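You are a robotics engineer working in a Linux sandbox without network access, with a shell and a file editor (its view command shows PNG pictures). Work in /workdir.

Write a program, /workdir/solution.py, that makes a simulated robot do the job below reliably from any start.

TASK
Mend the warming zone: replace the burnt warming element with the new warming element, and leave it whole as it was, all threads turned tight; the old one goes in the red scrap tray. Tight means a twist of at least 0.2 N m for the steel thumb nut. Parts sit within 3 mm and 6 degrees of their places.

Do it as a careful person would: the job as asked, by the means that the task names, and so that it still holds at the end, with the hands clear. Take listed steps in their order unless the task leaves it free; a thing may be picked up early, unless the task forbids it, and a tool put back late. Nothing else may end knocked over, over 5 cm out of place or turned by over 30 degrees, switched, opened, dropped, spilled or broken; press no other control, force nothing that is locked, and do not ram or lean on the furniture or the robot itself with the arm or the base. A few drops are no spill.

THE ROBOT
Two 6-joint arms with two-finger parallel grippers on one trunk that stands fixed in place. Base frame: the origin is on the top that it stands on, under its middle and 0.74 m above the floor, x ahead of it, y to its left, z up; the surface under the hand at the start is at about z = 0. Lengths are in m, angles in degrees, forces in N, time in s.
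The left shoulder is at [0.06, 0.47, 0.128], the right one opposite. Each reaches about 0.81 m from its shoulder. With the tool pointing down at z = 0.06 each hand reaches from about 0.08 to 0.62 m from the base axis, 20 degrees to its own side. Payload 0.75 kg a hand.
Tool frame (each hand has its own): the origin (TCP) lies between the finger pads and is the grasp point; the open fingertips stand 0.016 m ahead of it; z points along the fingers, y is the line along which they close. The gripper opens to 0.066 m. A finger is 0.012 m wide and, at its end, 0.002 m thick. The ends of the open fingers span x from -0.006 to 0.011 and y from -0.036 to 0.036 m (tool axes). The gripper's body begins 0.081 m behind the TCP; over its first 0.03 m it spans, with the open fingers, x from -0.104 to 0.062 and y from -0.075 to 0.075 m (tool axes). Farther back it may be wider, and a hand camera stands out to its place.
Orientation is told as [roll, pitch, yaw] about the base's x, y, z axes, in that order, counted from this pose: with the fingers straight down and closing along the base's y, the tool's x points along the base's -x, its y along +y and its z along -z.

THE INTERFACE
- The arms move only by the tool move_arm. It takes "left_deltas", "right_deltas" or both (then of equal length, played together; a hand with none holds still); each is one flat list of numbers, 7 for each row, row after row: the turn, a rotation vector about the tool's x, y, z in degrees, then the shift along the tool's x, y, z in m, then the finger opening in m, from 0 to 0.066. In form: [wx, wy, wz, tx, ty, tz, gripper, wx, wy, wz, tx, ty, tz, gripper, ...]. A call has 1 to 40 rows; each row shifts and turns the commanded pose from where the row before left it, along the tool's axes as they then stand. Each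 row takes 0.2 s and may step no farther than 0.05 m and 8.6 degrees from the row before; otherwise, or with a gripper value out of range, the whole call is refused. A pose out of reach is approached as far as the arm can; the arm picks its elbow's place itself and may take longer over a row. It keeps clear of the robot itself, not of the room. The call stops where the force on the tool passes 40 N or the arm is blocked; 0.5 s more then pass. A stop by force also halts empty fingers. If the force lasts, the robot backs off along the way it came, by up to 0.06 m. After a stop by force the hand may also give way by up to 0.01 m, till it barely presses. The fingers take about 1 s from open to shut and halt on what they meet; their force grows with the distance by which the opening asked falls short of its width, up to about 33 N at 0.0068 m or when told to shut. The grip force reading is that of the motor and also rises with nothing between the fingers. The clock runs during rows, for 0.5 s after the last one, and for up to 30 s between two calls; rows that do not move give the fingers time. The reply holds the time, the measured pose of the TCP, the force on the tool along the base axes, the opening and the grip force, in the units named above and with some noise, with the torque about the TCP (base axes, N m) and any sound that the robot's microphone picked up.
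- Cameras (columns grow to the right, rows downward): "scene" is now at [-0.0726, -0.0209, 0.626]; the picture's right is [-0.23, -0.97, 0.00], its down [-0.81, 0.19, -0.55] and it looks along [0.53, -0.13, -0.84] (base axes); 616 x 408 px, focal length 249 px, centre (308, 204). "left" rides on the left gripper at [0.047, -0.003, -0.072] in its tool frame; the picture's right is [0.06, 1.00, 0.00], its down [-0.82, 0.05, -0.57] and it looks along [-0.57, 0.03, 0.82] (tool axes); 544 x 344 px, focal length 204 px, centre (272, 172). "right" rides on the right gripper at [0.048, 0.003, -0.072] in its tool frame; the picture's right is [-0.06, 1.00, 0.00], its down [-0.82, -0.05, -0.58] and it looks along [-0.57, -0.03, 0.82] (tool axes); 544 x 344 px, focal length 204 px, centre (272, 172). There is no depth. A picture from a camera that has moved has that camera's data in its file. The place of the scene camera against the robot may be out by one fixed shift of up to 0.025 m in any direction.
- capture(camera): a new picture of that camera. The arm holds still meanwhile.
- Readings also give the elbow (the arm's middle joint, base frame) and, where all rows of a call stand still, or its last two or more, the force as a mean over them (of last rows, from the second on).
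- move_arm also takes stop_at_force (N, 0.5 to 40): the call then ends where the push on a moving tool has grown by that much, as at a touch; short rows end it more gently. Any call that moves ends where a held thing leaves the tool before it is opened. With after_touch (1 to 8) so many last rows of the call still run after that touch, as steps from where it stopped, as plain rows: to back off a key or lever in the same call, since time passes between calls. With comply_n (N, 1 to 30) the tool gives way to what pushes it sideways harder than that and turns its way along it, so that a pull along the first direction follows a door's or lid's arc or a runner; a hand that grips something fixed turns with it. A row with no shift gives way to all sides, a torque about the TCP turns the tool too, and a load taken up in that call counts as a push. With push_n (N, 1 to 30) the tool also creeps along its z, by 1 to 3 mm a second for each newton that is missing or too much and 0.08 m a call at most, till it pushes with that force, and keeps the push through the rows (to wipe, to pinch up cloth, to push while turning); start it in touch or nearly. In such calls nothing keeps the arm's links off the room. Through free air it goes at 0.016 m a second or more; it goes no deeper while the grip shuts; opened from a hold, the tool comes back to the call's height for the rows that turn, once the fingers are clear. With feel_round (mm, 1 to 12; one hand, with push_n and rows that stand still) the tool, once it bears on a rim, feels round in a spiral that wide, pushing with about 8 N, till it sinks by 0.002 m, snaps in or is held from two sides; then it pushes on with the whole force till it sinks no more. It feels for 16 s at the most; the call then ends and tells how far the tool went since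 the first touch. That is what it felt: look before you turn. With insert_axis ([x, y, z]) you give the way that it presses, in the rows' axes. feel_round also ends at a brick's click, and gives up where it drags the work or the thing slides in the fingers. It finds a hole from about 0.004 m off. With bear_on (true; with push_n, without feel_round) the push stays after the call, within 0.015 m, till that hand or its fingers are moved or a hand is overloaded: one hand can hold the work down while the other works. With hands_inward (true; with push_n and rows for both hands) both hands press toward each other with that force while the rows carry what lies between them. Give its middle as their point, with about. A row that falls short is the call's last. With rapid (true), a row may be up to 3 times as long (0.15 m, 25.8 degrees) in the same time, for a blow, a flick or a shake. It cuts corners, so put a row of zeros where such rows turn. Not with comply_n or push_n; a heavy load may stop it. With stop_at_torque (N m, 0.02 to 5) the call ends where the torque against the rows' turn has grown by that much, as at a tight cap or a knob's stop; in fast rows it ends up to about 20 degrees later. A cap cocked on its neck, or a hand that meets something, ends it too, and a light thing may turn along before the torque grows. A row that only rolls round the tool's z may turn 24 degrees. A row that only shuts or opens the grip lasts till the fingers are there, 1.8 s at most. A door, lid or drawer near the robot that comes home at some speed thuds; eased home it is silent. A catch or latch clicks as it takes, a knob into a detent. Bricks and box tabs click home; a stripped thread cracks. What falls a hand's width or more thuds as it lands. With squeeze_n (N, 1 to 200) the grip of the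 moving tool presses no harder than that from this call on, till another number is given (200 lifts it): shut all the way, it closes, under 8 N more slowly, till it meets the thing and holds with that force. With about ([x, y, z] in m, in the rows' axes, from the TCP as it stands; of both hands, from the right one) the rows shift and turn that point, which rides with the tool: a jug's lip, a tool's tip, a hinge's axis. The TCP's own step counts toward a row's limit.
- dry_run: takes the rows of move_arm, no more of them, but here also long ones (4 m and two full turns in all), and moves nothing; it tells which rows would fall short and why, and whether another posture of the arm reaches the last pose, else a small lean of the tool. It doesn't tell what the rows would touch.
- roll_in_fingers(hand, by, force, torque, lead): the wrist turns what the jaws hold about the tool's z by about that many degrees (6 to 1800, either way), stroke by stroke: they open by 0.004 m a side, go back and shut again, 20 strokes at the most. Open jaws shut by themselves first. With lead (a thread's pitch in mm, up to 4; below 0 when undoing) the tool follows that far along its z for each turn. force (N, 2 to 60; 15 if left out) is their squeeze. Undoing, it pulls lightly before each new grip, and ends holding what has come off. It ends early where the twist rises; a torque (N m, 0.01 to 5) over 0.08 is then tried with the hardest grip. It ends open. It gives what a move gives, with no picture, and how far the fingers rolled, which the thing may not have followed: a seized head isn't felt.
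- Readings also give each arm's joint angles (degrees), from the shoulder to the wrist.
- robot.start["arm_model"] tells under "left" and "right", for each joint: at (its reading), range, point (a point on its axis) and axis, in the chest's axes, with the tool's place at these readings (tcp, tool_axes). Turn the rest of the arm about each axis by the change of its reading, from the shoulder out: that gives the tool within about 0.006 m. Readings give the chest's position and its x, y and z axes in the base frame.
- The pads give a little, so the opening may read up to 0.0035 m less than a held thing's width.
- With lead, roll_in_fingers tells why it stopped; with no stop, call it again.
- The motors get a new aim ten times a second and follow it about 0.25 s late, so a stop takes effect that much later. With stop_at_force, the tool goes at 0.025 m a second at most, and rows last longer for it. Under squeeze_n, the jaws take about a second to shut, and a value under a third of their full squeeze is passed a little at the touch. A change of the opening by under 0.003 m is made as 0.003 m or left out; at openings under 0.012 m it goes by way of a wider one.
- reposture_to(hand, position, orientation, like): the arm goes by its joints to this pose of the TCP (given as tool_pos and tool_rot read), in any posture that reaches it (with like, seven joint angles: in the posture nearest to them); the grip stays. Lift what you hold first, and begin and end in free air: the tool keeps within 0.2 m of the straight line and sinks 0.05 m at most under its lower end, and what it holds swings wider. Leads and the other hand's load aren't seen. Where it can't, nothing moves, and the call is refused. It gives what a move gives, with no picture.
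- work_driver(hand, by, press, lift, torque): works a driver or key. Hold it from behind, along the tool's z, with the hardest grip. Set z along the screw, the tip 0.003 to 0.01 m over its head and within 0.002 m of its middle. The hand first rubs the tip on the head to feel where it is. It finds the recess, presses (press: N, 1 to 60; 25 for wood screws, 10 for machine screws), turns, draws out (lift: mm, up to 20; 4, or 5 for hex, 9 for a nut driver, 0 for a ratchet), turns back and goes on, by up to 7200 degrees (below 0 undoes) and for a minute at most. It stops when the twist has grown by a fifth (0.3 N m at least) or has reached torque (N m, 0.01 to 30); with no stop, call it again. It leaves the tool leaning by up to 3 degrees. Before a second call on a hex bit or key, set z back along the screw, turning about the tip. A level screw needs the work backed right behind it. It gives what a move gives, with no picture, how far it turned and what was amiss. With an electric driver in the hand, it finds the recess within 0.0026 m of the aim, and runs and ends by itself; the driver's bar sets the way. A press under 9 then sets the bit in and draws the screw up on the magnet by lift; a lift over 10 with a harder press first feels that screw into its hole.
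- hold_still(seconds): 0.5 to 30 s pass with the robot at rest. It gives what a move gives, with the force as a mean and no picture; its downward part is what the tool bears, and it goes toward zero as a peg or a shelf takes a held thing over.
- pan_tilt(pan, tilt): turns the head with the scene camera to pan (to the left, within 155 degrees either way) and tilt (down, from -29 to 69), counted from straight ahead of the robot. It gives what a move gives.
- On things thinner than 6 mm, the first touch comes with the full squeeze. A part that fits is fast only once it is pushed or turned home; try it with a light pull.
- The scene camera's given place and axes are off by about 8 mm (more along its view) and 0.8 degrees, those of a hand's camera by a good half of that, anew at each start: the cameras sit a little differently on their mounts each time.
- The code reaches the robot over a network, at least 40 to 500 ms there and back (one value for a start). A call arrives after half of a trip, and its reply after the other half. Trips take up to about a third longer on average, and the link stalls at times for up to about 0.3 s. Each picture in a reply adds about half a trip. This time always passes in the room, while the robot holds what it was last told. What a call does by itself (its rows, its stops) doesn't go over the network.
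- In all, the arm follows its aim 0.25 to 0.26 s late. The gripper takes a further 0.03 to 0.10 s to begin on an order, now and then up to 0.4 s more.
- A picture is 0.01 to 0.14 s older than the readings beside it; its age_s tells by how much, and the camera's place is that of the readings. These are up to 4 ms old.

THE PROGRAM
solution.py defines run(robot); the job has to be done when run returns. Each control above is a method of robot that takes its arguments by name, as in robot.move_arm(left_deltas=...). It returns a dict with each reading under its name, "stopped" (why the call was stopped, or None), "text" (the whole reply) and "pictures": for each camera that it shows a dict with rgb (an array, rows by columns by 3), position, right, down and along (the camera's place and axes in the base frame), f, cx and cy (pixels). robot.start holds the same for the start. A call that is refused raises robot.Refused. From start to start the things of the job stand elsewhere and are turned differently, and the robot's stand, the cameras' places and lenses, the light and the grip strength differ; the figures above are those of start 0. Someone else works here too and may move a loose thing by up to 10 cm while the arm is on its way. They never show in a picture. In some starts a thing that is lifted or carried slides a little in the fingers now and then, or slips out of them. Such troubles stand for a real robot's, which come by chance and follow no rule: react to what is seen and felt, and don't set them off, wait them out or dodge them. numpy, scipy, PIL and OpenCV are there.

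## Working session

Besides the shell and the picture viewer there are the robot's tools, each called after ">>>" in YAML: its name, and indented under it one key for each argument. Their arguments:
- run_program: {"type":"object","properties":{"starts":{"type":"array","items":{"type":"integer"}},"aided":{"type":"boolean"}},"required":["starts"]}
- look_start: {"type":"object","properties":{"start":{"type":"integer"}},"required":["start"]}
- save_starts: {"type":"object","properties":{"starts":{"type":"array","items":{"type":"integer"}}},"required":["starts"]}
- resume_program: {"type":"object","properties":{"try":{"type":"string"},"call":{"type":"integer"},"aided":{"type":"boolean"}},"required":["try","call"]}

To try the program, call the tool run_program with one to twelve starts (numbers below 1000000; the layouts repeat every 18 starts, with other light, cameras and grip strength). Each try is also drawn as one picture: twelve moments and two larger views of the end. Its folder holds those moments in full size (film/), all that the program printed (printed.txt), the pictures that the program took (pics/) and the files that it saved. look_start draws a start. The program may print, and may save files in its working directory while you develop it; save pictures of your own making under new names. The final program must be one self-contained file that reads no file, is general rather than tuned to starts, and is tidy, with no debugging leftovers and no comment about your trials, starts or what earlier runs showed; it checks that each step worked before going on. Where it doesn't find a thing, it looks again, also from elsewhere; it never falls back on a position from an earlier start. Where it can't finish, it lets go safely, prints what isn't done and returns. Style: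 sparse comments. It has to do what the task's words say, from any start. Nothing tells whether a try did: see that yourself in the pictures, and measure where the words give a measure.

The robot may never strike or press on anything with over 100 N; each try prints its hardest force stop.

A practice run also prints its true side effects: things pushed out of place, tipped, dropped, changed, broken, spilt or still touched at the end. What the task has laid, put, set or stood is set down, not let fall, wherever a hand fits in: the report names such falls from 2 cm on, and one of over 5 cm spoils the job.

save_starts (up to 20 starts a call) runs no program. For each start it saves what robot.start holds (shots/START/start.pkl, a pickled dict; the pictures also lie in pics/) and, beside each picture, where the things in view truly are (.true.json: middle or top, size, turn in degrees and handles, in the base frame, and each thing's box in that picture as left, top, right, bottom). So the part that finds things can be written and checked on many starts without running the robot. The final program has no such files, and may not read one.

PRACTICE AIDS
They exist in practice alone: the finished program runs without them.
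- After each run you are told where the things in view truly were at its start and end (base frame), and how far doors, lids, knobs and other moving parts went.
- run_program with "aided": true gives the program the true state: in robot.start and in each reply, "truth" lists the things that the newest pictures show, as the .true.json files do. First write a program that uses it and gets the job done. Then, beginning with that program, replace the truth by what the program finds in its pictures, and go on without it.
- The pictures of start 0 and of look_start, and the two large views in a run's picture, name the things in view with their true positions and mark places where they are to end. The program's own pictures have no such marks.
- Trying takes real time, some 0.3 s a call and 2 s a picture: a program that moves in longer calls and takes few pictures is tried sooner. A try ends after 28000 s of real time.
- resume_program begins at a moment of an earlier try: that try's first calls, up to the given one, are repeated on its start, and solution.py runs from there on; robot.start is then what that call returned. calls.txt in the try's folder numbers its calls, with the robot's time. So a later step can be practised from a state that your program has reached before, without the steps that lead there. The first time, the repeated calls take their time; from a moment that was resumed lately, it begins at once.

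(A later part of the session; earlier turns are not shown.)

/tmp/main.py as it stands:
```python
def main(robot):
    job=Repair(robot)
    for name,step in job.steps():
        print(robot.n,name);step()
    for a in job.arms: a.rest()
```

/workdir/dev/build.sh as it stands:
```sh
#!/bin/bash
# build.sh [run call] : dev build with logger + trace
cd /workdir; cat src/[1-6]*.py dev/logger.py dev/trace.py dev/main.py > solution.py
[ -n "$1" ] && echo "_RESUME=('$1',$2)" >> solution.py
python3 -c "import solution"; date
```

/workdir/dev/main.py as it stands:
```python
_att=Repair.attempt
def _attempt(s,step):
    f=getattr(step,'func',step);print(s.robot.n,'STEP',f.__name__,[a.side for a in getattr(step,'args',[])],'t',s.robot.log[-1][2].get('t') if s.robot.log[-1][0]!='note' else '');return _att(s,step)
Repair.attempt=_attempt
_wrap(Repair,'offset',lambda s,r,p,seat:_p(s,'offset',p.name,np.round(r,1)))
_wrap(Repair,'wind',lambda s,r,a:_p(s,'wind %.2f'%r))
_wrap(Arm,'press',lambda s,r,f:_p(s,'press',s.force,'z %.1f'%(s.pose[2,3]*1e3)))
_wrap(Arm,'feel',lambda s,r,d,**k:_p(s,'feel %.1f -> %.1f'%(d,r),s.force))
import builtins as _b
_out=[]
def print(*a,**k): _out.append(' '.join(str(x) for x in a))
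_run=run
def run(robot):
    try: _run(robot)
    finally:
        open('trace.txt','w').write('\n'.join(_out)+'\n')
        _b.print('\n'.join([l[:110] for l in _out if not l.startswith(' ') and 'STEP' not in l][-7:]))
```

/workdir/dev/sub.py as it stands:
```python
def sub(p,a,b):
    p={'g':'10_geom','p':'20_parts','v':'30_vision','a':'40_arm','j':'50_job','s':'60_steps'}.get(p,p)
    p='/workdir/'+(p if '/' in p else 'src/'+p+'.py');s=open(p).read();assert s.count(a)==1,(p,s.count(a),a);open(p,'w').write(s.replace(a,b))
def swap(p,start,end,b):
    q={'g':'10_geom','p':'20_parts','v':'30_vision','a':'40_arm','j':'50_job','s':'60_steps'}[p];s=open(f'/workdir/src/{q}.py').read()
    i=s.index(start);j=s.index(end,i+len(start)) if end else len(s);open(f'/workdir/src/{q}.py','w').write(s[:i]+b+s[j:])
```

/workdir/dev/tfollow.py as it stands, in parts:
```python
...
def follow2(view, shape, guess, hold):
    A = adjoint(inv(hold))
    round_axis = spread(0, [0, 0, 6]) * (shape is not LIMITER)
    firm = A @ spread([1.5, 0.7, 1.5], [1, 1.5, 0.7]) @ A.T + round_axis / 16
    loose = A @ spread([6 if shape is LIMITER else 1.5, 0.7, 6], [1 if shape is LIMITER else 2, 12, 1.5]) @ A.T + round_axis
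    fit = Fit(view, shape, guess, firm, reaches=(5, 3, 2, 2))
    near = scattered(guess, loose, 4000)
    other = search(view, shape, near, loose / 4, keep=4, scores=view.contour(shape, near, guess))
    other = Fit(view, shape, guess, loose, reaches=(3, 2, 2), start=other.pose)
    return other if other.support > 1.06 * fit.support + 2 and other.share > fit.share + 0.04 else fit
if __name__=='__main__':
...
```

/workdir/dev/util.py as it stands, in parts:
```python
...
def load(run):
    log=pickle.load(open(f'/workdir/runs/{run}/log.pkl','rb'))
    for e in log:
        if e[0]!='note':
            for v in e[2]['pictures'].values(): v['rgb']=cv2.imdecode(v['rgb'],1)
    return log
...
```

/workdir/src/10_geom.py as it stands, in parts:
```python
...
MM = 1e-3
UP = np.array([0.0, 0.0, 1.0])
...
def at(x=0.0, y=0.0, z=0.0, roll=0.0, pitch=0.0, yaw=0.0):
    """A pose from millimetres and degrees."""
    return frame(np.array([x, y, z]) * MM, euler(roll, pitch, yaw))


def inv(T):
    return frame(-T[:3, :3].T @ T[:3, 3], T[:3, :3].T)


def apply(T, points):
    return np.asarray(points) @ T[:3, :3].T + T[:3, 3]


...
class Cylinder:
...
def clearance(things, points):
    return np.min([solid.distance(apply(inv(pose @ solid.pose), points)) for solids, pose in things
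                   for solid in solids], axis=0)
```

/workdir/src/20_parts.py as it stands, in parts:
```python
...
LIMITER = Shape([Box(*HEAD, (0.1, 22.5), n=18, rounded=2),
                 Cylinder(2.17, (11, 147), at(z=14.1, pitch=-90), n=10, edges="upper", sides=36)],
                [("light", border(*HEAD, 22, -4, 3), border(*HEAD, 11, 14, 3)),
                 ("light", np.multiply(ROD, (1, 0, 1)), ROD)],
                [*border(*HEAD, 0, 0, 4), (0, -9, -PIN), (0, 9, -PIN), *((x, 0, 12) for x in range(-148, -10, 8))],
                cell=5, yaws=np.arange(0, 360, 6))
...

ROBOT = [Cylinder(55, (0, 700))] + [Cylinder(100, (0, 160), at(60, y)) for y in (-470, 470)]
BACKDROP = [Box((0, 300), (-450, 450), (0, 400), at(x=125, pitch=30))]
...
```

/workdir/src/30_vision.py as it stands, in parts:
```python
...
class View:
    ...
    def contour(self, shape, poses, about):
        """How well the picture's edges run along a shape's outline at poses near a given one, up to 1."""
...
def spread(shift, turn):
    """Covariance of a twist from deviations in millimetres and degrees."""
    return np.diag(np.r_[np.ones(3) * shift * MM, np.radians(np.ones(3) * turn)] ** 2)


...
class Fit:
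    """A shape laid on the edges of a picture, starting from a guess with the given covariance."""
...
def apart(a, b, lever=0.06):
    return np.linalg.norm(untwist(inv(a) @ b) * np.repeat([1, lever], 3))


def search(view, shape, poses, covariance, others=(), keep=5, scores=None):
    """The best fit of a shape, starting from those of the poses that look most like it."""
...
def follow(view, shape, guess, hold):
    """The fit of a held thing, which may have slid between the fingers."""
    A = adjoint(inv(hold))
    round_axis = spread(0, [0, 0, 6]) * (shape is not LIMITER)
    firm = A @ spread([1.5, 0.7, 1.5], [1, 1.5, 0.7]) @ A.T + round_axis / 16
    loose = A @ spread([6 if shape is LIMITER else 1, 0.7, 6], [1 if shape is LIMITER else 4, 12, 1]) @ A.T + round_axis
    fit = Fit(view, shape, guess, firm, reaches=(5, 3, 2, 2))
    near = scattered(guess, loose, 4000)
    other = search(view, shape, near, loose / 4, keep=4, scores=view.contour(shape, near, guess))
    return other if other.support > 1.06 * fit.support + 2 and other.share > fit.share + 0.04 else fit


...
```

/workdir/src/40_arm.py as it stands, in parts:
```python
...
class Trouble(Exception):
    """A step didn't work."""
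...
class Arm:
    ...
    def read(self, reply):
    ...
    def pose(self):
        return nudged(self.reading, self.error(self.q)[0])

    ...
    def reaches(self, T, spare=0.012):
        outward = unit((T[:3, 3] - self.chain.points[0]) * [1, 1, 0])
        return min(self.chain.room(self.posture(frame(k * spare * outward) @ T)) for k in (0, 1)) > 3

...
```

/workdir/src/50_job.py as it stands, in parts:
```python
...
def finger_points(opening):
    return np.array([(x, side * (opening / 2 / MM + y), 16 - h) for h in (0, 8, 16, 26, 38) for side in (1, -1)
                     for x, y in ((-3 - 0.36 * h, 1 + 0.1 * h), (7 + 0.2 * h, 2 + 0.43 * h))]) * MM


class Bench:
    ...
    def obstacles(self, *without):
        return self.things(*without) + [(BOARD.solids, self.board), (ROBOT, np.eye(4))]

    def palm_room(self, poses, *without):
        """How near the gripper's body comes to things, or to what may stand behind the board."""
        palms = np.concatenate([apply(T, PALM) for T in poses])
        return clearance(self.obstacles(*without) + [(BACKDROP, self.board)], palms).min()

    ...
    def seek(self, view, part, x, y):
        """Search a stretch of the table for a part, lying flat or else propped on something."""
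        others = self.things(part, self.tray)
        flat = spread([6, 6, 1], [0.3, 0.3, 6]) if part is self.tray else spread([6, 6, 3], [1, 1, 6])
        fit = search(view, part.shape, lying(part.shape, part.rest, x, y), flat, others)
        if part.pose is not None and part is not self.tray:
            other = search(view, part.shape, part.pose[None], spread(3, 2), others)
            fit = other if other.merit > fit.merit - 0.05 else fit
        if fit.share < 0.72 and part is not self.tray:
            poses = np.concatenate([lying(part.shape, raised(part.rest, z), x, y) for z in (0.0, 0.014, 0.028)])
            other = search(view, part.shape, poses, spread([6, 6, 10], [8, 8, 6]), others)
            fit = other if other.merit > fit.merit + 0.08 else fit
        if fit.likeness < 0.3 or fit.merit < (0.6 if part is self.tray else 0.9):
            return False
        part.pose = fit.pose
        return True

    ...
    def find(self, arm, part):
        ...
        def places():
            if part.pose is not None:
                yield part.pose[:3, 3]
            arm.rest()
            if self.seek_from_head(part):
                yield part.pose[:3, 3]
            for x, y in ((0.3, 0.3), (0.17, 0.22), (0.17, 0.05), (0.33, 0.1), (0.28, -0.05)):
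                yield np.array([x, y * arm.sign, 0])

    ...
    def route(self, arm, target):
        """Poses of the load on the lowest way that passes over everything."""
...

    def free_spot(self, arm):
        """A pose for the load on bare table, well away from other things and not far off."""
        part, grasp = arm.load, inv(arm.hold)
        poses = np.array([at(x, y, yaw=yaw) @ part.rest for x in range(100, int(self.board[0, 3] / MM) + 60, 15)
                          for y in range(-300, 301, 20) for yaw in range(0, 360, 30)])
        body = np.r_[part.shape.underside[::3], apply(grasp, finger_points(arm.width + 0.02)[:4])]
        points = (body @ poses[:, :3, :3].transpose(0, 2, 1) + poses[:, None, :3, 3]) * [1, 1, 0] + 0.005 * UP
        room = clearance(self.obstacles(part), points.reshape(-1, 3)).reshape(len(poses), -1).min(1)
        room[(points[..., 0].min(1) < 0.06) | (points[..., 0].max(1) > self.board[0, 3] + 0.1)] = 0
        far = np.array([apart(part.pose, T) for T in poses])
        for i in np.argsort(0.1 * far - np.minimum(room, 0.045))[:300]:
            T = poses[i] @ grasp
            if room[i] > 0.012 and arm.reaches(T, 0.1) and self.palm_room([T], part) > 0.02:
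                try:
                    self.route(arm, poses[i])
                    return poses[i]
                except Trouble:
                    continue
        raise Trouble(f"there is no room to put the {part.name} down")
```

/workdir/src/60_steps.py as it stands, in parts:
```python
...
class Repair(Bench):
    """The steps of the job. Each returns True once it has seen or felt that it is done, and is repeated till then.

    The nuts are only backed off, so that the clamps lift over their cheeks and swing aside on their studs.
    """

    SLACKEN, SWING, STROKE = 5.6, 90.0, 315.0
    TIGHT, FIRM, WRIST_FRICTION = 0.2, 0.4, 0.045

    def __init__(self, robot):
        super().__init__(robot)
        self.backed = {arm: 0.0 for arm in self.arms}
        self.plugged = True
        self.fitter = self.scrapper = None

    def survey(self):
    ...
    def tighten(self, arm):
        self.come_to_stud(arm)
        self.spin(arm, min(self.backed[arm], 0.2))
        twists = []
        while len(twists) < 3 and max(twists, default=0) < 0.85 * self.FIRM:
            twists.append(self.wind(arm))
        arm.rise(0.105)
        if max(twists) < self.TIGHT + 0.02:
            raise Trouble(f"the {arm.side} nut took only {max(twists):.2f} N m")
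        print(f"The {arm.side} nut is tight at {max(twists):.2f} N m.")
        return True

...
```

```bash
cd /workdir && cat > /tmp/e.py <<'EOF'
exec(open('/workdir/dev/sub.py').read())
sub('v','''    loose = A @ spread([6 if shape is LIMITER else 1, 0.7, 6], [1 if shape is LIMITER else 4, 12, 1]) @ A.T + round_axis
''','''    loose = spread([6, 0.7, 6], [1, 12, 1.5]) if shape is LIMITER else spread([1.5, 0.7, 6], [2, 12, 1.5])
    loose = A @ loose @ A.T + round_axis
''')
sub('v','''scores=view.contour(shape, near, guess))
''','''scores=view.contour(shape, near, guess))
    other = Fit(view, shape, guess, loose, reaches=(3, 2, 2), start=other.pose)
''')
sub('p','ROBOT = [Cylinder(55, (0, 700))] +','ROBOT = [Cylinder(52, (0, 70)), Cylinder(32, (0, 700))] +')
swap('j','    def free_spot(',None,'''    def free_spot(self, arm):
        """A pose for the load on bare table: well away from other things, well within reach and not far off."""
        part, grasp = arm.load, inv(arm.hold)
        poses = np.array([at(x, y, yaw=yaw) @ part.rest for x in range(95, int(self.board[0, 3] / MM) + 60, 10)
                          for y in range(-300, 301, 20) for yaw in range(0, 360, 30)])
        body = np.r_[part.shape.underside[::3], apply(grasp, finger_points(arm.width + 0.02)[:4])]
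        points = (body @ poses[:, :3, :3].transpose(0, 2, 1) + poses[:, None, :3, 3]) * [1, 1, 0] + 0.005 * UP
        room = clearance(self.obstacles(part), points.reshape(-1, 3)).reshape(len(poses), -1).min(1)
        free = (room > 0.008) & (points[..., 0].min(1) > 0.05) & (points[..., 0].max(1) < self.board[0, 3] + 0.1)
        poses, room = poses[free], room[free]
        far = np.array([apart(part.pose, T) for T in poses])
        stretch = np.linalg.norm((poses @ grasp)[:, :2, 3] - arm.chain.points[0, :2], axis=1)
        for T in poses[np.argsort(0.1 * far - np.minimum(room, 0.045) + np.maximum(stretch, 0.5))[:400]]:
            if arm.reaches(T @ grasp, 0.03) and self.palm_room([T @ grasp], part) > 0.012:
                with suppress(Trouble):
                    self.route(arm, T)
                    return T
        raise Trouble(f"there is no room to put the {part.name} down")
''')
sub('j','''        if part.pose is not None and part is not self.tray:
            other = search(view, part.shape, part.pose[None], spread(3, 2), others)
''','''        if part.pose is not None:
            other = search(view, part.shape, part.pose[None], flat / 4 if part is self.tray else spread(3, 2), others)
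''')
sub('s','0.2, 0.4, 0.045','0.2, 0.37, 0.045')
sub('s','0.85 * self.FIRM','0.9 * self.FIRM')
EOF
python3 /tmp/e.py; dev/build.sh
cat > dev/jumps.py <<'EOF'
# truth moves of loose things between replies, flagged when not near a hand
import sys,pickle,numpy as np
for run in sys.argv[1:]:
    log=[e for e in pickle.load(open(f'/workdir/runs/{run}/log.pkl','rb')) if e[0]!='note'];last={};print('==',run)
    for n,e in enumerate(log):
        r=e[2]
        for t in r.get('truth') or []:
            if not any(k in t['name'] for k in('element','limiter','tray')) or 'centre' not in t or 'goal' in t['name']: continue
            c=np.array(t['centre']);held=any(r[s+'_grasp_force']>3 and np.linalg.norm(c-r[s+'_tool_pos'])<.1 for s in('left','right')) if 'left_tool_pos' in r else last.get(t['name'],(0,0,0,0))[3]
            if t['name'] in last:
                c0,y0,n0,h0=last[t['name']]
                if np.linalg.norm(c-c0)>.004 and not held: print(' ',n0,n,t['name'],c0,'->',c,y0,t['yaw'],'tilt',t['tilt'],'was held' if h0 else '')
            last[t['name']]=(c,t['yaw'],n,held)
EOF
python3 dev/jumps.py 016_start{1,2,3,4,6}
```

```text
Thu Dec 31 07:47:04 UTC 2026
== 016_start1
== 016_start2
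== 016_start3
== 016_start4
== 016_start6
```

>>> run_program:
  starts: [5,7,8,9,10,11]
  aided: true

```text
start 5: the program ran to its end; ended at 829 s after 615 calls; force stops 0; side effects: none; picture: runs/017_start5/film.png
truly, at the start (base frame, m): new warming element middle [0.274, 0.292, 0.015], turned 4.0 degrees; hold-down clamp middle [0.283, 0.046, 0.049], turned -90.0 degrees; hold-down clamp middle [0.283, -0.116, 0.049], turned 90.0 degrees; heat limiter middle [0.299, -0.035, 0.041], turned -90.0 degrees; steel thumb nut middle [0.283, 0.06, 0.062], turned -90.0 degrees; steel thumb nut middle [0.283, -0.13, 0.062], turned -90.0 degrees; burnt warming element middle [0.275, -0.035, 0.029], turned -90.0 degrees; red scrap tray top [0.225, -0.297, 0.004], turned -83.0 degrees; white burner switch middle [0.332, -0.61, 0.026], turned -84.0 degrees; red pilot light middle [0.413, -0.663, 0.018], turned 90.0 degrees; white burner switch middle [0.237, -0.611, 0.026], turned -97.0 degrees; lamp holder middle [0.413, -0.685, 0.01], turned -90.0 degrees; orange pilot light middle [0.413, -0.707, 0.018], turned 90.0 degrees; brown burner switch middle [0.332, -0.695, 0.026], turned -93.0 degrees; red scrap tray middle [0.225, -0.297, 0.015], turned -83.0 degrees; brown burner switch middle [0.237, -0.695, 0.026], turned -86.0 degrees
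truly, at the end (base frame, m): new warming element middle [0.274, -0.035, 0.029], turned -91.0 degrees; hold-down clamp middle [0.283, 0.046, 0.049], turned -90.0 degrees; hold-down clamp middle [0.282, -0.116, 0.049], turned 90.0 degrees; heat limiter middle [0.299, -0.035, 0.041], turned -90.0 degrees; steel thumb nut middle [0.283, 0.06, 0.062], turned -100.0 degrees; steel thumb nut middle [0.283, -0.13, 0.062], turned -99.0 degrees; burnt warming element middle [0.225, -0.305, 0.019], turned -127.0 degrees; red scrap tray top [0.225, -0.297, 0.004], turned -83.0 degrees; red scrap tray middle [0.225, -0.297, 0.015], turned -83.0 degrees; warming zone leaflet middle [0.501, -0.135, 0.133], turned -91.0 degrees; white burner switch middle [0.332, -0.61, 0.026], turned -84.0 degrees; white burner switch middle [0.237, -0.611, 0.026], turned -97.0 degrees; red pilot light middle [0.413, -0.663, 0.018], turned 90.0 degrees; lamp holder middle [0.413, -0.685, 0.01], turned -90.0 degrees; brown burner switch middle [0.332, -0.695, 0.026], turned -93.0 degrees; orange pilot light middle [0.413, -0.707, 0.018], turned 90.0 degrees
The left nut is tight at 0.39 N m.
The right nut is tight at 0.40 N m.
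The warming zone is mended.

start 7: the program ran to its end; ended at 386 s after 247 calls; force stops 0; side effects: none; picture: runs/017_start7/film.png
truly, at the start (base frame, m): new warming element middle [0.228, 0.27, 0.015], turned 85.0 degrees; hold-down clamp middle [0.333, 0.047, 0.049], turned -90.0 degrees; hold-down clamp middle [0.333, -0.116, 0.049], turned 90.0 degrees; heat limiter middle [0.349, -0.035, 0.041], turned -90.0 degrees; steel thumb nut middle [0.333, 0.06, 0.062], turned -90.0 degrees; steel thumb nut middle [0.333, -0.13, 0.062], turned -90.0 degrees; burnt warming element middle [0.325, -0.035, 0.029], turned -90.0 degrees; red scrap tray top [0.359, -0.364, 0.004], turned -127.0 degrees; red scrap tray middle [0.359, -0.364, 0.015], turned -127.0 degrees; warming zone leaflet middle [0.623, 0.053, 0.133], turned -84.0 degrees
truly, at the end (base frame, m): new warming element middle [0.228, 0.27, 0.015], turned 85.0 degrees; hold-down clamp middle [0.347, 0.06, 0.053], turned 0.0 degrees; hold-down clamp middle [0.347, -0.13, 0.053], turned 0.0 degrees; heat limiter middle [0.345, -0.04, 0.045], turned -87.0 degrees; steel thumb nut middle [0.333, 0.06, 0.067], turned 129.0 degrees; steel thumb nut middle [0.333, -0.13, 0.067], turned 129.0 degrees; burnt warming element middle [0.325, -0.035, 0.029], turned -90.0 degrees; red scrap tray top [0.359, -0.364, 0.004], turned -127.0 degrees; red scrap tray middle [0.359, -0.364, 0.015], turned -127.0 degrees; white burner switch middle [0.383, -0.609, 0.026], turned -84.0 degrees; white burner switch middle [0.288, -0.61, 0.026], turned -97.0 degrees; brown burner switch middle [0.383, -0.695, 0.026], turned -93.0 degrees; brown burner switch middle [0.288, -0.695, 0.026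], turned -86.0 degrees; lamp holder middle [0.463, -0.685, 0.01], turned -90.0 degrees; warming zone leaflet middle [0.623, 0.053, 0.133], turned -84.0 degrees
Trouble: something is in the way of the right hand.
Trouble: something is in the way of the right hand.
Trouble: something is in the way of the right hand.
Trouble: something is in the way of the right hand.
Trouble: something is in the way of the right hand.
Trouble: something is in the way of the right hand.
Not done: taking out the limiter; scrapping the burnt element; fitting the new element; plugging in the limite

start 8: the program ran to its end; ended at 1309 s after 1087 calls; force stops 0; side effects: none; picture: runs/017_start8/film.png
truly, at the start (base frame, m): new warming element middle [0.21, 0.275, 0.015], turned 121.0 degrees; hold-down clamp middle [0.283, 0.097, 0.049], turned -90.0 degrees; hold-down clamp middle [0.283, -0.066, 0.049], turned 90.0 degrees; heat limiter middle [0.299, 0.015, 0.041], turned -90.0 degrees; steel thumb nut middle [0.283, 0.11, 0.062], turned -90.0 degrees; steel thumb nut middle [0.283, -0.08, 0.062], turned -90.0 degrees; burnt warming element middle [0.275, 0.015, 0.029], turned -90.0 degrees; red scrap tray top [0.285, -0.285, 0.004], turned -86.0 degrees; red scrap tray middle [0.285, -0.285, 0.015], turned -86.0 degrees; warming zone leaflet middle [0.584, -0.05, 0.133], turned -84.0 degrees
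truly, at the end (base frame, m): new warming element middle [0.275, 0.016, 0.029], turned -90.0 degrees; hold-down clamp middle [0.283, 0.097, 0.049], turned -90.0 degrees; hold-down clamp middle [0.284, -0.067, 0.049], turned 89.0 degrees; heat limiter middle [0.299, 0.015, 0.041], turned -90.0 degrees; steel thumb nut middle [0.283, 0.11, 0.062], turned -85.0 degrees; steel thumb nut middle [0.283, -0.08, 0.062], turned -85.0 degrees; burnt warming element middle [0.284, -0.286, 0.019], turned -131.0 degrees; red scrap tray top [0.285, -0.285, 0.004], turned -86.0 degrees; red scrap tray middle [0.285, -0.285, 0.015], turned -86.0 degrees; white burner switch middle [0.333, -0.559, 0.026], turned -84.0 degrees; white burner switch middle [0.238, -0.56, 0.026], turned -97.0 degrees; red pilot light middle [0.413, -0.613, 0.018], turned 90.0 degrees; brown burner switch middle [0.333, -0.645, 0.026], turned -93.0 degrees; lamp holder middle [0.413, -0.635, 0.01], turned -90.0 degrees; orange pilot light middle [0.413, -0.657, 0.018], turned 90.0 degrees; brown burner switch middle [0.238, -0.645, 0.026], turned -86.0 degrees
Trouble: the new element doesn't go into its seat.
Trouble: the new element doesn't go into its seat.
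Trouble: the left hand was stopped: stopped in row 3 (left hand): the held thing left the tool; the commanded 
The left nut is tight at 0.38 N m.
The right nut is tight at 0.40 N m.
The warming zone is mended.

start 9: the program ran to its end; ended at 959 s after 591 calls; force stops 0; side effects: none; picture: runs/017_start9/film.png
truly, at the start (base frame, m): new warming element middle [0.254, 0.294, 0.015], turned 147.0 degrees; hold-down clamp middle [0.283, 0.096, 0.049], turned -90.0 degrees; hold-down clamp middle [0.283, -0.066, 0.049], turned 90.0 degrees; heat limiter middle [0.299, 0.015, 0.041], turned -90.0 degrees; steel thumb nut middle [0.283, 0.11, 0.062], turned -90.0 degrees; steel thumb nut middle [0.283, -0.08, 0.062], turned -90.0 degrees; burnt warming element middle [0.275, 0.015, 0.029], turned -90.0 degrees; red scrap tray top [0.213, -0.257, 0.004], turned -99.0 degrees; warming zone leaflet middle [0.547, 0.005, 0.133], turned -95.0 degrees; red scrap tray middle [0.213, -0.257, 0.015], turned -99.0 degrees
truly, at the end (base frame, m): new warming element middle [0.275, 0.015, 0.029], turned -90.0 degrees; hold-down clamp middle [0.283, 0.097, 0.049], turned -90.0 degrees; hold-down clamp middle [0.283, -0.067, 0.049], turned 90.0 degrees; heat limiter middle [0.299, 0.015, 0.041], turned -90.0 degrees; steel thumb nut middle [0.283, 0.11, 0.062], turned -101.0 degrees; steel thumb nut middle [0.283, -0.08, 0.062], turned -87.0 degrees; burnt warming element middle [0.216, -0.263, 0.019], turned -55.0 degrees; red scrap tray top [0.213, -0.257, 0.004], turned -99.0 degrees; red scrap tray middle [0.213, -0.257, 0.015], turned -99.0 degrees; white burner switch middle [0.332, -0.56, 0.026], turned -84.0 degrees; white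 burner switch middle [0.237, -0.561, 0.026], turned -97.0 degrees; red pilot light middle [0.413, -0.613, 0.018], turned 90.0 degrees; lamp holder middle [0.413, -0.635, 0.01], turned -90.0 degrees; brown burner switch middle [0.332, -0.645, 0.026], turned -93.0 degrees; orange pilot light middle [0.413, -0.657, 0.018], turned 90.0 degrees; brown burner switch middle [0.237, -0.645, 0.026], turned -86.0 degrees
The left nut is tight at 0.41 N m.
The right nut is tight at 0.38 N m.
The warming zone is mended.

start 10: the program ran to its end; ended at 768 s after 601 calls; force stops 0; side effects: none; picture: runs/017_start10/film.png
truly, at the start (base frame, m): new warming element middle [0.214, 0.239, 0.015], turned -103.0 degrees; hold-down clamp middle [0.283, 0.096, 0.049], turned -90.0 degrees; hold-down clamp middle [0.283, -0.066, 0.049], turned 90.0 degrees; heat limiter middle [0.299, 0.015, 0.041], turned -90.0 degrees; steel thumb nut middle [0.283, 0.11, 0.062], turned -90.0 degrees; steel thumb nut middle [0.283, -0.08, 0.062], turned -90.0 degrees; burnt warming element middle [0.275, 0.015, 0.029], turned -90.0 degrees; red scrap tray top [0.261, -0.259, 0.004], turned -85.0 degrees; red scrap tray middle [0.261, -0.259, 0.015], turned -85.0 degrees; warming zone leaflet middle [0.589, -0.023, 0.133], turned -94.0 degrees
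truly, at the end (base frame, m): new warming element middle [0.275, 0.016, 0.029], turned -90.0 degrees; hold-down clamp middle [0.283, 0.096, 0.049], turned -90.0 degrees; hold-down clamp middle [0.282, -0.067, 0.049], turned 90.0 degrees; heat limiter middle [0.299, 0.015, 0.041], turned -90.0 degrees; steel thumb nut middle [0.283, 0.11, 0.062], turned -87.0 degrees; steel thumb nut middle [0.283, -0.08, 0.062], turned -99.0 degrees; burnt warming element middle [0.261, -0.261, 0.019], turned -130.0 degrees; red scrap tray top [0.261, -0.259, 0.004], turned -85.0 degrees; red scrap tray middle [0.261, -0.259, 0.015], turned -85.0 degrees; white burner switch middle [0.332, -0.56, 0.026], turned -84.0 degrees; white burner switch middle [0.237, -0.561, 0.026], turned -97.0 degrees; red pilot light middle [0.413, -0.613, 0.018], turned 90.0 degrees; brown burner switch middle [0.332, -0.645, 0.026], turned -93.0 degrees; lamp holder middle [0.413, -0.635, 0.01], turned -90.0 degrees; orange pilot light middle [0.413, -0.657, 0.018], turned 90.0 degrees; brown burner switch middle [0.237, -0.645, 0.026], turned -86.0 degrees
The left nut is tight at 0.41 N m.
The right nut is tight at 0.40 N m.
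The warming zone is mended.

start 11: the program ran to its end; ended at 764 s after 579 calls; force stops 0; side effects: none; picture: runs/017_start11/film.png
truly, at the start (base frame, m): new warming element middle [0.303, 0.349, 0.015], turned -151.0 degrees; hold-down clamp middle [0.333, 0.147, 0.049], turned -90.0 degrees; hold-down clamp middle [0.333, -0.016, 0.049], turned 90.0 degrees; heat limiter middle [0.349, 0.065, 0.041], turned -90.0 degrees; steel thumb nut middle [0.333, 0.16, 0.062], turned -90.0 degrees; steel thumb nut middle [0.333, -0.03, 0.062], turned -90.0 degrees; burnt warming element middle [0.325, 0.065, 0.029], turned -90.0 degrees; red scrap tray top [0.262, -0.268, 0.004], turned -90.0 degrees; red scrap tray middle [0.262, -0.268, 0.015], turned -90.0 degrees; warming zone leaflet middle [0.583, 0.093, 0.133], turned -101.0 degrees
truly, at the end (base frame, m): new warming element middle [0.326, 0.065, 0.029], turned -90.0 degrees; hold-down clamp middle [0.333, 0.147, 0.049], turned -91.0 degrees; hold-down clamp middle [0.333, -0.017, 0.049], turned 91.0 degrees; heat limiter middle [0.349, 0.065, 0.041], turned -90.0 degrees; steel thumb nut middle [0.333, 0.16, 0.062], turned -101.0 degrees; steel thumb nut middle [0.333, -0.03, 0.062], turned -99.0 degrees; burnt warming element middle [0.263, -0.261, 0.019], turned -135.0 degrees; red scrap tray top [0.262, -0.267, 0.004], turned -91.0 degrees; red scrap tray middle [0.262, -0.267, 0.015], turned -91.0 degrees; white burner switch middle [0.383, -0.509, 0.026], turned -84.0 degrees; white burner switch middle [0.288, -0.51, 0.026], turned -97.0 degrees; red pilot light middle [0.463, -0.563, 0.018], turned 90.0 degrees; brown burner switch middle [0.383, -0.595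, 0.026], turned -93.0 degrees; brown burner switch middle [0.288, -0.595, 0.026], turned -86.0 degrees; lamp holder middle [0.463, -0.585, 0.01], turned -90.0 degrees; orange pilot light middle [0.463, -0.607, 0.018], turned 90.0 degrees
The left nut is tight at 0.42 N m.
The right nut is tight at 0.39 N m.
The warming zone is mended.
```

```bash
cd /workdir && python3 dev/jumps.py 017_start{5,7,8,9,10,11}; sed -n '/STEP unplug/,$p' runs/017_start7/trace.txt | cut -c1-140 | head -60
```

```text
== 017_start5
== 017_start7
== 017_start8
  315 316 new warming element [0.286 0.023 0.033] -> [0.284 0.023 0.029] 166.0 165.0 tilt 0 was held
  727 728 new warming element [0.225 0.27  0.035] -> [0.228 0.273 0.015] 49.0 48.0 tilt 0 was held
== 017_start9
  313 314 new warming element [0.275 0.014 0.033] -> [0.275 0.015 0.029] -90.0 -90.0 tilt 0 was held
== 017_start10
  62 63 new warming element [0.214 0.239 0.015] -> [0.264 0.267 0.015] -103.0 -101.0 tilt 0 
== 017_start11
165 STEP unplug_limiter [] t None
   167 seek limiter True ['0.65+0.61', '0.76+0.92', '0.97+0.89'] err [ 0.3  0.2 -0.7] yaw 0 tilt 1/0
   171 track limiter 0.98+0.58 err [ 0.2  0.  -1.1] yaw -0 tilt 1/0
   175 track limiter 0.95+0.49 err [ 0.1  0.  -2.3] yaw -0 tilt 2/0
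   180 track limiter 0.92+0.41 err [-0.  -0.2 -1.6] yaw 0 tilt 1/0
   185 hold [ 0. -0.  0.  0.  0.  0.] err [ 0.  -0.1 -1. ] yaw 0 tilt 1/0
   185 offset limiter [0.1 0.2 0.6 0.1]
   186 left heard: pop
   190 feel 10.5 -> 9.3 [-2.5 -2.6 -3.5]
   191 hold [-0.2 -0.   0.3  0.2  0.4  0. ] err [-0.1 -0.4 -0.4] yaw -0 tilt 0/0
   191 offset limiter [0.5 9.5 0.3 0.1]
   191 route n 18 z 0.066 to [ 0.24 -0.24  0.01] 30
   191 route n 18 z 0.066 to [ 0.24 -0.24  0.01] 30
   193 left STOP stopped in row 1 (right hand): the held thing left the tool; the commanded pose is now the measured one
Trouble: the right hand was stopped: stopped in row 1 (right hand): the held thing left the tool; the commanded pose is now the measured one
   198 seek limiter True ['0.87+0.44', '0.82+0.92', '0.41+0.02'] err [  8.6   8.2 -29.2] yaw -3 tilt 7/4
   202 track limiter 0.41+0.10 err [  7.3   7.8 -29.2] yaw -3 tilt 7/4
   205 track limiter 0.50+0.09 err [  2.8   7.8 -25.6] yaw -3 tilt 6/4
   210 track limiter 0.43+-0.02 err [  2.1   8.5 -27.7] yaw -4 tilt 6/4
   215 hold [-0.  0.  0.  0.  0.  0.] err [-0.7  0.2 -1.1] yaw -0 tilt 5/4
   215 offset limiter [4.7 9.2 4.9 2.7]
   215 route n 13 z 0.066 to [ 0.15 -0.04  0.01] 60
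   215 route n 13 z 0.066 to [ 0.15 -0.04  0.01] 60
Trouble: something is in the way of the right hand.
   217 route n 13 z 0.066 to [ 0.15 -0.04  0.01] 60
   217 route n 13 z 0.066 to [ 0.15 -0.04  0.01] 60
   219 offset limiter [4.7 9.2 4.9 2.7]
   219 route n 13 z 0.066 to [ 0.15 -0.04  0.01] 60
   219 route n 13 z 0.066 to [ 0.15 -0.04  0.01] 60
Trouble: something is in the way of the right hand.
   221 offset limiter [4.7 9.2 4.9 2.7]
   221 route n 13 z 0.066 to [ 0.15 -0.04  0.01] 60
   221 route n 13 z 0.066 to [ 0.15 -0.04  0.01] 60
Trouble: something is in the way of the right hand.
   223 route n 13 z 0.066 to [ 0.15 -0.04  0.01] 60
   223 route n 13 z 0.066 to [ 0.15 -0.04  0.01] 60
   225 offset limiter [4.7 9.2 4.9 2.7]
   225 route n 13 z 0.066 to [ 0.15 -0.04  0.01] 60
   225 route n 13 z 0.066 to [ 0.15 -0.04  0.01] 60
Trouble: something is in the way of the right hand.
   227 offset limiter [4.7 9.2 4.9 2.7]
   227 route n 13 z 0.066 to [ 0.15 -0.04  0.01] 60
   227 route n 13 z 0.066 to [ 0.15 -0.04  0.01] 60
Trouble: something is in the way of the right hand.
   229 route n 13 z 0.066 to [ 0.15 -0.04  0.01] 60
   229 route n 13 z 0.066 to [ 0.15 -0.04  0.01] 60
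   231 offset limiter [4.7 9.2 4.9 2.7]
   231 route n 13 z 0.066 to [ 0.15 -0.04  0.01] 60
   231 route n 13 z 0.066 to [ 0.15 -0.04  0.01] 60
Trouble: something is in the way of the right hand.
   233 offset limiter [4.7 9.2 4.9 2.7]
   233 route n 13 z 0.066 to [ 0.15 -0.04  0.01] 60
   233 route n 13 z 0.066 to [ 0.15 -0.04  0.01] 60
Trouble: something is in the way of the right hand.
   235 route n 13 z 0.066 to [ 0.15 -0.04  0.01] 60
   235 route n 13 z 0.066 to [ 0.15 -0.04  0.01] 60
   237 offset limiter [4.7 9.2 4.9 2.7]
   237 route n 13 z 0.066 to [ 0.15 -0.04  0.01] 60
   237 route n 13 z 0.066 to [ 0.15 -0.04  0.01] 60
Trouble: something is in the way of the right hand.
```

```bash
cd /workdir && sed -n '/STEP fit_new/,/STEP plug/p' runs/017_start8/trace.txt | cut -c1-130 | awk 'NR<75 || NR>135'
```

```text
251 STEP fit_new [] t None
   254 seek new element True ['0.85+0.63', '0.88+0.77', '0.80+0.73'] err [-10.8   3.9   1.5] yaw 94 tilt 0/0
   254 offset new element [269.3 -12.6   0.3  54.6]
   258 track new element 0.71+0.36 err [-11.1   4.1   1.2] yaw 94 tilt 0/0
   261 track new element 0.72+0.25 err [-11.2   3.7   0.8] yaw 94 tilt 0/0
   263 track new element 0.63+0.18 err [-10.9   3.8   0.5] yaw 95 tilt 0/0
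   265 hold [-0.  0. -0.  0.  0.  0.] err [-11.8   1.6  -0.1] yaw 105 tilt 1/0
   265 route n 17 z 0.042 to [0.28 0.01 0.01] 0
   267 hold [-0.1  0.   0.  -0.1  0.1 -0.1] err [-11.7   1.6  -0.1] yaw 105 tilt 1/0
   269 hold [-0.   0.   0.  -0.2  0.2 -0.2] err [-11.8  -3.5  -0.3] yaw 106 tilt 1/0
   271 hold [ 0.1 -0.  -0.  -0.3  0.3 -0.2] err [-10.   -7.7  -0.2] yaw 105 tilt 0/0
   276 hold [ 1.1 -0.2 -0.1 -0.5  0.5 -0.7] err [-9.9 -7.7 -0.1] yaw 106 tilt 0/0
   280 hold [ 0.2 -0.1 -0.1 -0.7  0.7 -0.1] err [-10.8  -7.8  -0.6] yaw 105 tilt 0/0
   284 hold [ 0.6 -0.1 -0.3 -0.9  0.8 -0.8] err [-10.   -7.2  -0.1] yaw 106 tilt 1/1
   290 feel -18.0 -> -8.8 [-1.2  0.2  3.9]
   291 hold [-0.2  0.2 -0.2 -0.9  0.8 -0.1] err [-10.   -7.4  -1.8] yaw 104 tilt 1/2
   291 offset new element [1.  4.1 0.6 0.4]
   294 feel 6.0 -> 6.2 [-0.7  0.5 -5.8]
   298 hold [-0.1  0.1 -0.2 -0.9  0.7  0. ] err [-10.2  -7.8  -1. ] yaw 105 tilt 0/1
   302 hold [ 0.2  0.  -0.2 -1.   0.6 -0.2] err [-10.4  -7.9  -1.5] yaw 106 tilt 0/1
   306 hold [ 0.7 -0.  -0.3 -1.   0.7 -0.6] err [-10.5  -7.6  -0.7] yaw 106 tilt 1/1
   313 feel -18.0 -> -9.7 [-3.3  3.3  5.3]
   314 hold [ 0.1  0.4 -0.3 -0.9  0.8 -0.4] err [-10.9  -7.7  -2.9] yaw 105 tilt 1/3
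   314 offset new element [0.2 1.1 0.7 0.5]
   320 seek new element True ['0.87+0.15', '0.84+0.56', '0.82+0.52'] err [  4.2 -13.1   0.8] yaw -117 tilt 0/0
   320 offset new element [  0.7   0.8   0.2 137.6]
   324 track new element 0.91+0.35 err [  4.1 -13.6   0.6] yaw -119 tilt 0/0
   328 track new element 0.91+0.14 err [  4.  -13.8   0.4] yaw -119 tilt 0/0
   332 track new element 0.85+0.02 err [  3.1 -13.7  -0. ] yaw -119 tilt 0/0
   335 hold [-0.  0. -0.  0.  0.  0.] err [  4.  -13.5  -0. ] yaw -121 tilt 0/0
   335 route n 20 z 0.086 to [0.28 0.01 0.01] 0
   339 hold [-0.8 -0.1  0.1 -0.2 -0.2 -0.2] err [  4.3 -13.5   0.5] yaw -121 tilt 1/1
   341 hold [-1.7 -0.2  0.5 -1.2  4.7 -1.1] err [-11.5  -8.4   0.6] yaw -121 tilt 5/5
   341 route n 10 z 0.085 to [0.28 0.01 0.01] 0
   343 hold [-1.8 -0.2  0.5 -1.5  4.7 -1.1] err [-11.5  -8.2   0.1] yaw -121 tilt 5/5
   345 hold [-1.7 -0.1  0.3 -1.8  4.8 -1.1] err [-11.5   6.2  -1.2] yaw -122 tilt 1/1
   350 hold [-1.8 -0.1  0.3 -2.1  4.9 -1.1] err [-11.2   6.4  -1.9] yaw -121 tilt 0/1
   354 hold [-1.8 -0.1  0.2 -2.2  4.9 -1.1] err [-11.2   7.   -1.7] yaw -122 tilt 0/1
   358 hold [-1.8 -0.1  0.3 -2.3  5.  -1.1] err [-11.5   6.5  -2.4] yaw -121 tilt 1/1
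   366 feel -18.0 -> -12.9 [ 0.6 -0.6  9.8]
   367 hold [-1.2  0.3 -0.3 -2.4  3.7 -1. ] err [-10.9   7.4  -5.1] yaw -121 tilt 3/5
   367 offset new element [3.7 1.2 2.6 0. ]
   370 feel 6.0 -> 3.2 [-0.7  1.2 -6. ]
   375 hold [-1.3  0.1 -0.1 -2.5  3.  -1. ] err [-10.9   7.2  -3.4] yaw -121 tilt 0/3
   379 hold [-1.3  0.1  0.  -2.5  2.7 -1. ] err [-11.5   7.1  -3. ] yaw -122 tilt 1/3
   383 hold [-1.4  0.   0.1 -2.4  2.6 -1. ] err [-10.8   6.7  -3.3] yaw -122 tilt 1/2
   390 feel -18.0 -> -10.4 [1.1 0.6 5.4]
   391 hold [-0.8  0.3 -0.3 -2.6  1.5 -0.9] err [-10.9   7.2  -5. ] yaw -121 tilt 2/5
   391 offset new element [2.8 1.3 2.5 0.5]
   394 feel 6.0 -> 3.4 [-1.5  0.2 -5.6]
   399 hold [-1.   0.1 -0.2 -2.6  0.9 -1. ] err [-11.    7.4  -2.6] yaw -121 tilt 0/3
   401 hold [-1.   0.  -0.1 -2.6  0.7 -1. ] err [-11.8   6.6  -3. ] yaw -122 tilt 0/2
   402 hold [-1.   0.  -0.1 -2.5  0.6 -1. ] err [-11.7   6.6  -3. ] yaw -122 tilt 0/2
   408 feel -18.0 -> -7.8 [ 0.  -0.5  5.4]
   409 hold [-0.6  0.2 -0.3 -2.6 -0.  -0.9] err [-11.4   7.3  -3.9] yaw -121 tilt 2/4
   409 offset new element [4.1 3.2 1.6 0.1]
   412 feel 6.0 -> 3.9 [ 0.6  0.1 -4.8]
   417 hold [-0.7  0.1 -0.2 -2.6 -0.6 -0.9] err [-11.3   7.3  -3.5] yaw -121 tilt 0/2
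   421 hold [-0.8  0.  -0.2 -2.6 -0.7 -0.9] err [-11.1   6.8  -3. ] yaw -122 tilt 0/3
   425 hold [-0.8  0.  -0.1 -2.6 -0.9 -0.9] err [-11.3   7.2  -3.7] yaw -122 tilt 1/2
   432 feel -18.0 -> -9.9 [0.5 0.3 3.4]
   433 hold [-0.6  0.2 -0.2 -2.6 -1.2 -0.9] err [-10.5   7.   -4.3] yaw -122 tilt 2/4
   433 offset new element [3.7 2.9 2.1 0.4]
   436 feel 6.0 -> 4.1 [-0.2 -0.1 -5.5]
   440 hold [-0.6  0.1 -0.2 -2.6 -1.8 -0.9] err [-11.3   7.   -3.7] yaw -122 tilt 1/3
   444 hold [-0.6  0.  -0.2 -2.6 -2.  -0.9] err [-10.8   7.1  -2.8] yaw -122 tilt 1/3
   448 hold [-0.6  0.  -0.2 -2.6 -2.1 -0.9] err [-11.3   6.8  -2.9] yaw -122 tilt 1/3
   454 feel -18.0 -> -8.7 [-0.4 -0.1  3.7]
   455 hold [-0.4  0.2 -0.4 -2.6 -2.5 -0.9] err [-10.8   7.7  -3.7] yaw -122 tilt 2/4
   455 offset new element [3.  3.4 1.6 0.3]
   458 feel 6.0 -> 3.0 [-0.3  2.  -5.7]
Trouble: the new element doesn't go into its seat.
   458 route n 3 z 0.042 to [0.28 0.01 0.01] 0
   462 hold [-0.4  0.  -0.3 -2.6 -2.9 -0.9] err [-11.4   7.   -3.2] yaw -122 tilt 1/3
   644 hold [ 14.6  -2.1  -4.  -15.   18.1 -10.9] err [-17.    3.5 -16. ] yaw -113 tilt 2/19
   650 feel -18.0 -> -8.3 [-0.2 -0.7  5.4]
   651 hold [ 14.9  -2.2  -4.9 -15.   18.8 -11.6] err [-16.    3.5 -16.7] yaw -113 tilt 2/17
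   651 offset new element [1.6 3.  1.6 0.3]
   654 feel 6.0 -> 5.0 [ 0.1  0.6 -5.9]
   658 hold [ 15.   -2.2  -5.  -15.2  19.7 -11.4] err [-17.1   2.5 -17. ] yaw -113 tilt 2/17
   662 hold [ 14.9  -2.2  -5.2 -15.3  20.2 -11.1] err [-17.1   2.6 -15.7] yaw -113 tilt 3/17
   666 hold [ 15.   -2.2  -4.9 -15.3  20.  -11.3] err [-16.9   2.9 -17.1] yaw -113 tilt 1/19
   672 feel -18.0 -> -9.0 [-0.4 -0.4  4.8]
   673 hold [ 14.7  -2.2  -5.1 -15.1  20.2 -11.1] err [-16.4   2.8 -17. ] yaw -113 tilt 1/18
   673 offset new element [1.5 3.9 1.2 0.2]
   676 feel 6.0 -> 5.5 [ 0.1 -1.7 -4.6]
   681 hold [ 14.5  -2.1  -5.1 -15.1  19.9 -11.1] err [-16.1   3.5 -16.9] yaw -113 tilt 1/19
   685 hold [ 15.1  -2.2  -5.2 -15.1  20.  -11.6] err [-16.1   2.9 -17.2] yaw -112 tilt 1/19
   689 hold [ 15.8  -2.3  -6.  -15.5  20.5 -11.9] err [-16.5   2.4 -17.2] yaw -112 tilt 0/19
   696 feel -18.0 -> -9.7 [-1.4  4.   7.9]
   697 hold [ 15.8  -2.4  -6.4 -15.3  21.2 -12.1] err [-16.6   2.9 -16.9] yaw -111 tilt 0/19
   697 offset new element [1.  4.1 0.4 0.7]
   700 feel 6.0 -> 3.5 [ 0.  0. -5.]
   703 hold [ 15.6  -2.4  -5.9 -15.3  21.4 -12.1] err [-16.5   3.6 -16. ] yaw -112 tilt 0/18
   709 feel -18.0 -> -9.6 [-0.5 -0.5  8. ]
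   710 hold [ 15.7  -2.5  -6.3 -15.3  22.3 -12.3] err [-16.2   2.8 -16.3] yaw -112 tilt 1/18
   710 offset new element [2.7 3.7 1.5 0.2]
   713 feel 6.0 -> 3.8 [ 0.  -0.3 -5.3]
Trouble: the new element doesn't go into its seat.
   713 route n 17 z 0.042 to [0.21 0.26 0.  ] 30
   713 route n 17 z 0.042 to [0.21 0.26 0.  ] 30
   716 hold [ 16.6  -2.4  -5.6 -14.8  22.2 -11.9] err [-15.8   2.6 -14.3] yaw -109 tilt 2/18
   718 hold [ 16.8  -2.4  -5.9 -14.9  23.  -11.9] err [-17.   -2.5 -14.6] yaw -109 tilt 1/18
   720 hold [ 17.   -2.5  -6.2 -14.8  23.7 -11.8] err [-16.1  -8.  -15. ] yaw -109 tilt 2/18
   723 hold [ 17.   -2.5  -6.1 -14.8  23.9 -11.7] err [-16.4  -7.3 -14.5] yaw -109 tilt 0/19
   726 feel -22.0 -> -5.1 [-1.   0.9  7.3]
   732 seek new element True ['0.67+0.25', '0.90+0.91', '0.74+0.63'] err [1.5 1.3 0. ] yaw -1 tilt 0/0
   732 offset new element [271.3 -14.    0.2 137.4]
   736 track new element 0.91+0.54 err [ 1.  -0.3  1. ] yaw -0 tilt 0/0
   740 track new element 0.84+0.42 err [ 1.1 -0.5  0.7] yaw -0 tilt 0/0
   745 track new element 0.87+0.31 err [ 1.  -0.6  0.7] yaw -0 tilt 1/0
   750 hold [0. 0. 0. 0. 0. 0.] err [0.8 0.2 0.6] yaw -0 tilt 1/0
   750 route n 32 z 0.042 to [0.28 0.01 0.01] 0
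   751 left STOP stopped in row 3 (left hand): the held thing left the tool; the commanded pose is now the measured one
Trouble: the left hand was stopped: stopped in row 3 (left hand): the held thing left the tool; the commanded pose is now the meas
   757 seek new element True ['0.92+0.19', '0.93+0.90', '0.93+0.90'] err [1.7 1.3 1. ] yaw -0 tilt 0/0
   757 offset new element [270.5 -13.    0.5 138.9]
   761 track new element 0.93+0.54 err [ 0.3 -0.5  0.7] yaw 0 tilt 0/0
   763 track new element 0.84+0.42 err [ 0.4 -0.4  0.7] yaw 0 tilt 0/0
   765 track new element 0.87+0.26 err [ 0.5 -0.5  0.7] yaw 0 tilt 1/0
   767 hold [ 0. -0.  0.  0.  0.  0.] err [ 0.3 -0.   0.4] yaw -1 tilt 1/0
   767 route n 32 z 0.042 to [0.28 0.01 0.01] 0
   769 hold [-0.  -0.  -0.1  0.   0.1 -0. ] err [ 0.5 -0.1  0.5] yaw -1 tilt 1/0
   771 hold [ 0.  -0.  -0.  -0.4  0.2 -0.2] err [ 0.9 -0.7  0.7] yaw -1 tilt 0/1
   773 hold [ 0.2 -0.1  0.3 -0.9 -0.3 -0.5] err [-0.2 -0.9 -0.8] yaw 0 tilt 1/1
   775 hold [ 0.4 -0.1  4.1 -1.6  0.2 -0.8] err [-0.3 -0.2  0.2] yaw 0 tilt 2/1
   780 hold [ 0.2 -0.2  4.3 -2.   0.6 -0.7] err [-0.7 -0.7 -0.6] yaw 0 tilt 0/1
   784 hold [ 0.2 -0.2  4.3 -2.2  0.5 -0.8] err [-0.2 -0.1 -0.6] yaw -0 tilt 0/1
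   788 hold [ 0.2 -0.2  4.3 -2.2  0.5 -0.8] err [-0.9  0.4 -1.3] yaw 0 tilt 1/0
   794 feel -18.0 -> -10.2 [ 0.5 -1.3  9.9]
   795 hold [ 0.1 -0.2  4.3 -2.4  0.9 -0.8] err [-0.7 -0.1 -1. ] yaw 0 tilt 1/1
   795 offset new element [ 1.2 -0.   0.6  0.2]
   801 seek new element True ['0.81+0.20', '0.81+0.62', '0.93+0.59'] err [-0.2  0.1  1.4] yaw 0 tilt 1/0
   801 offset new element [1.3 1.4 0.7 0.2]
801 STEP plug_limiter [] t 
```

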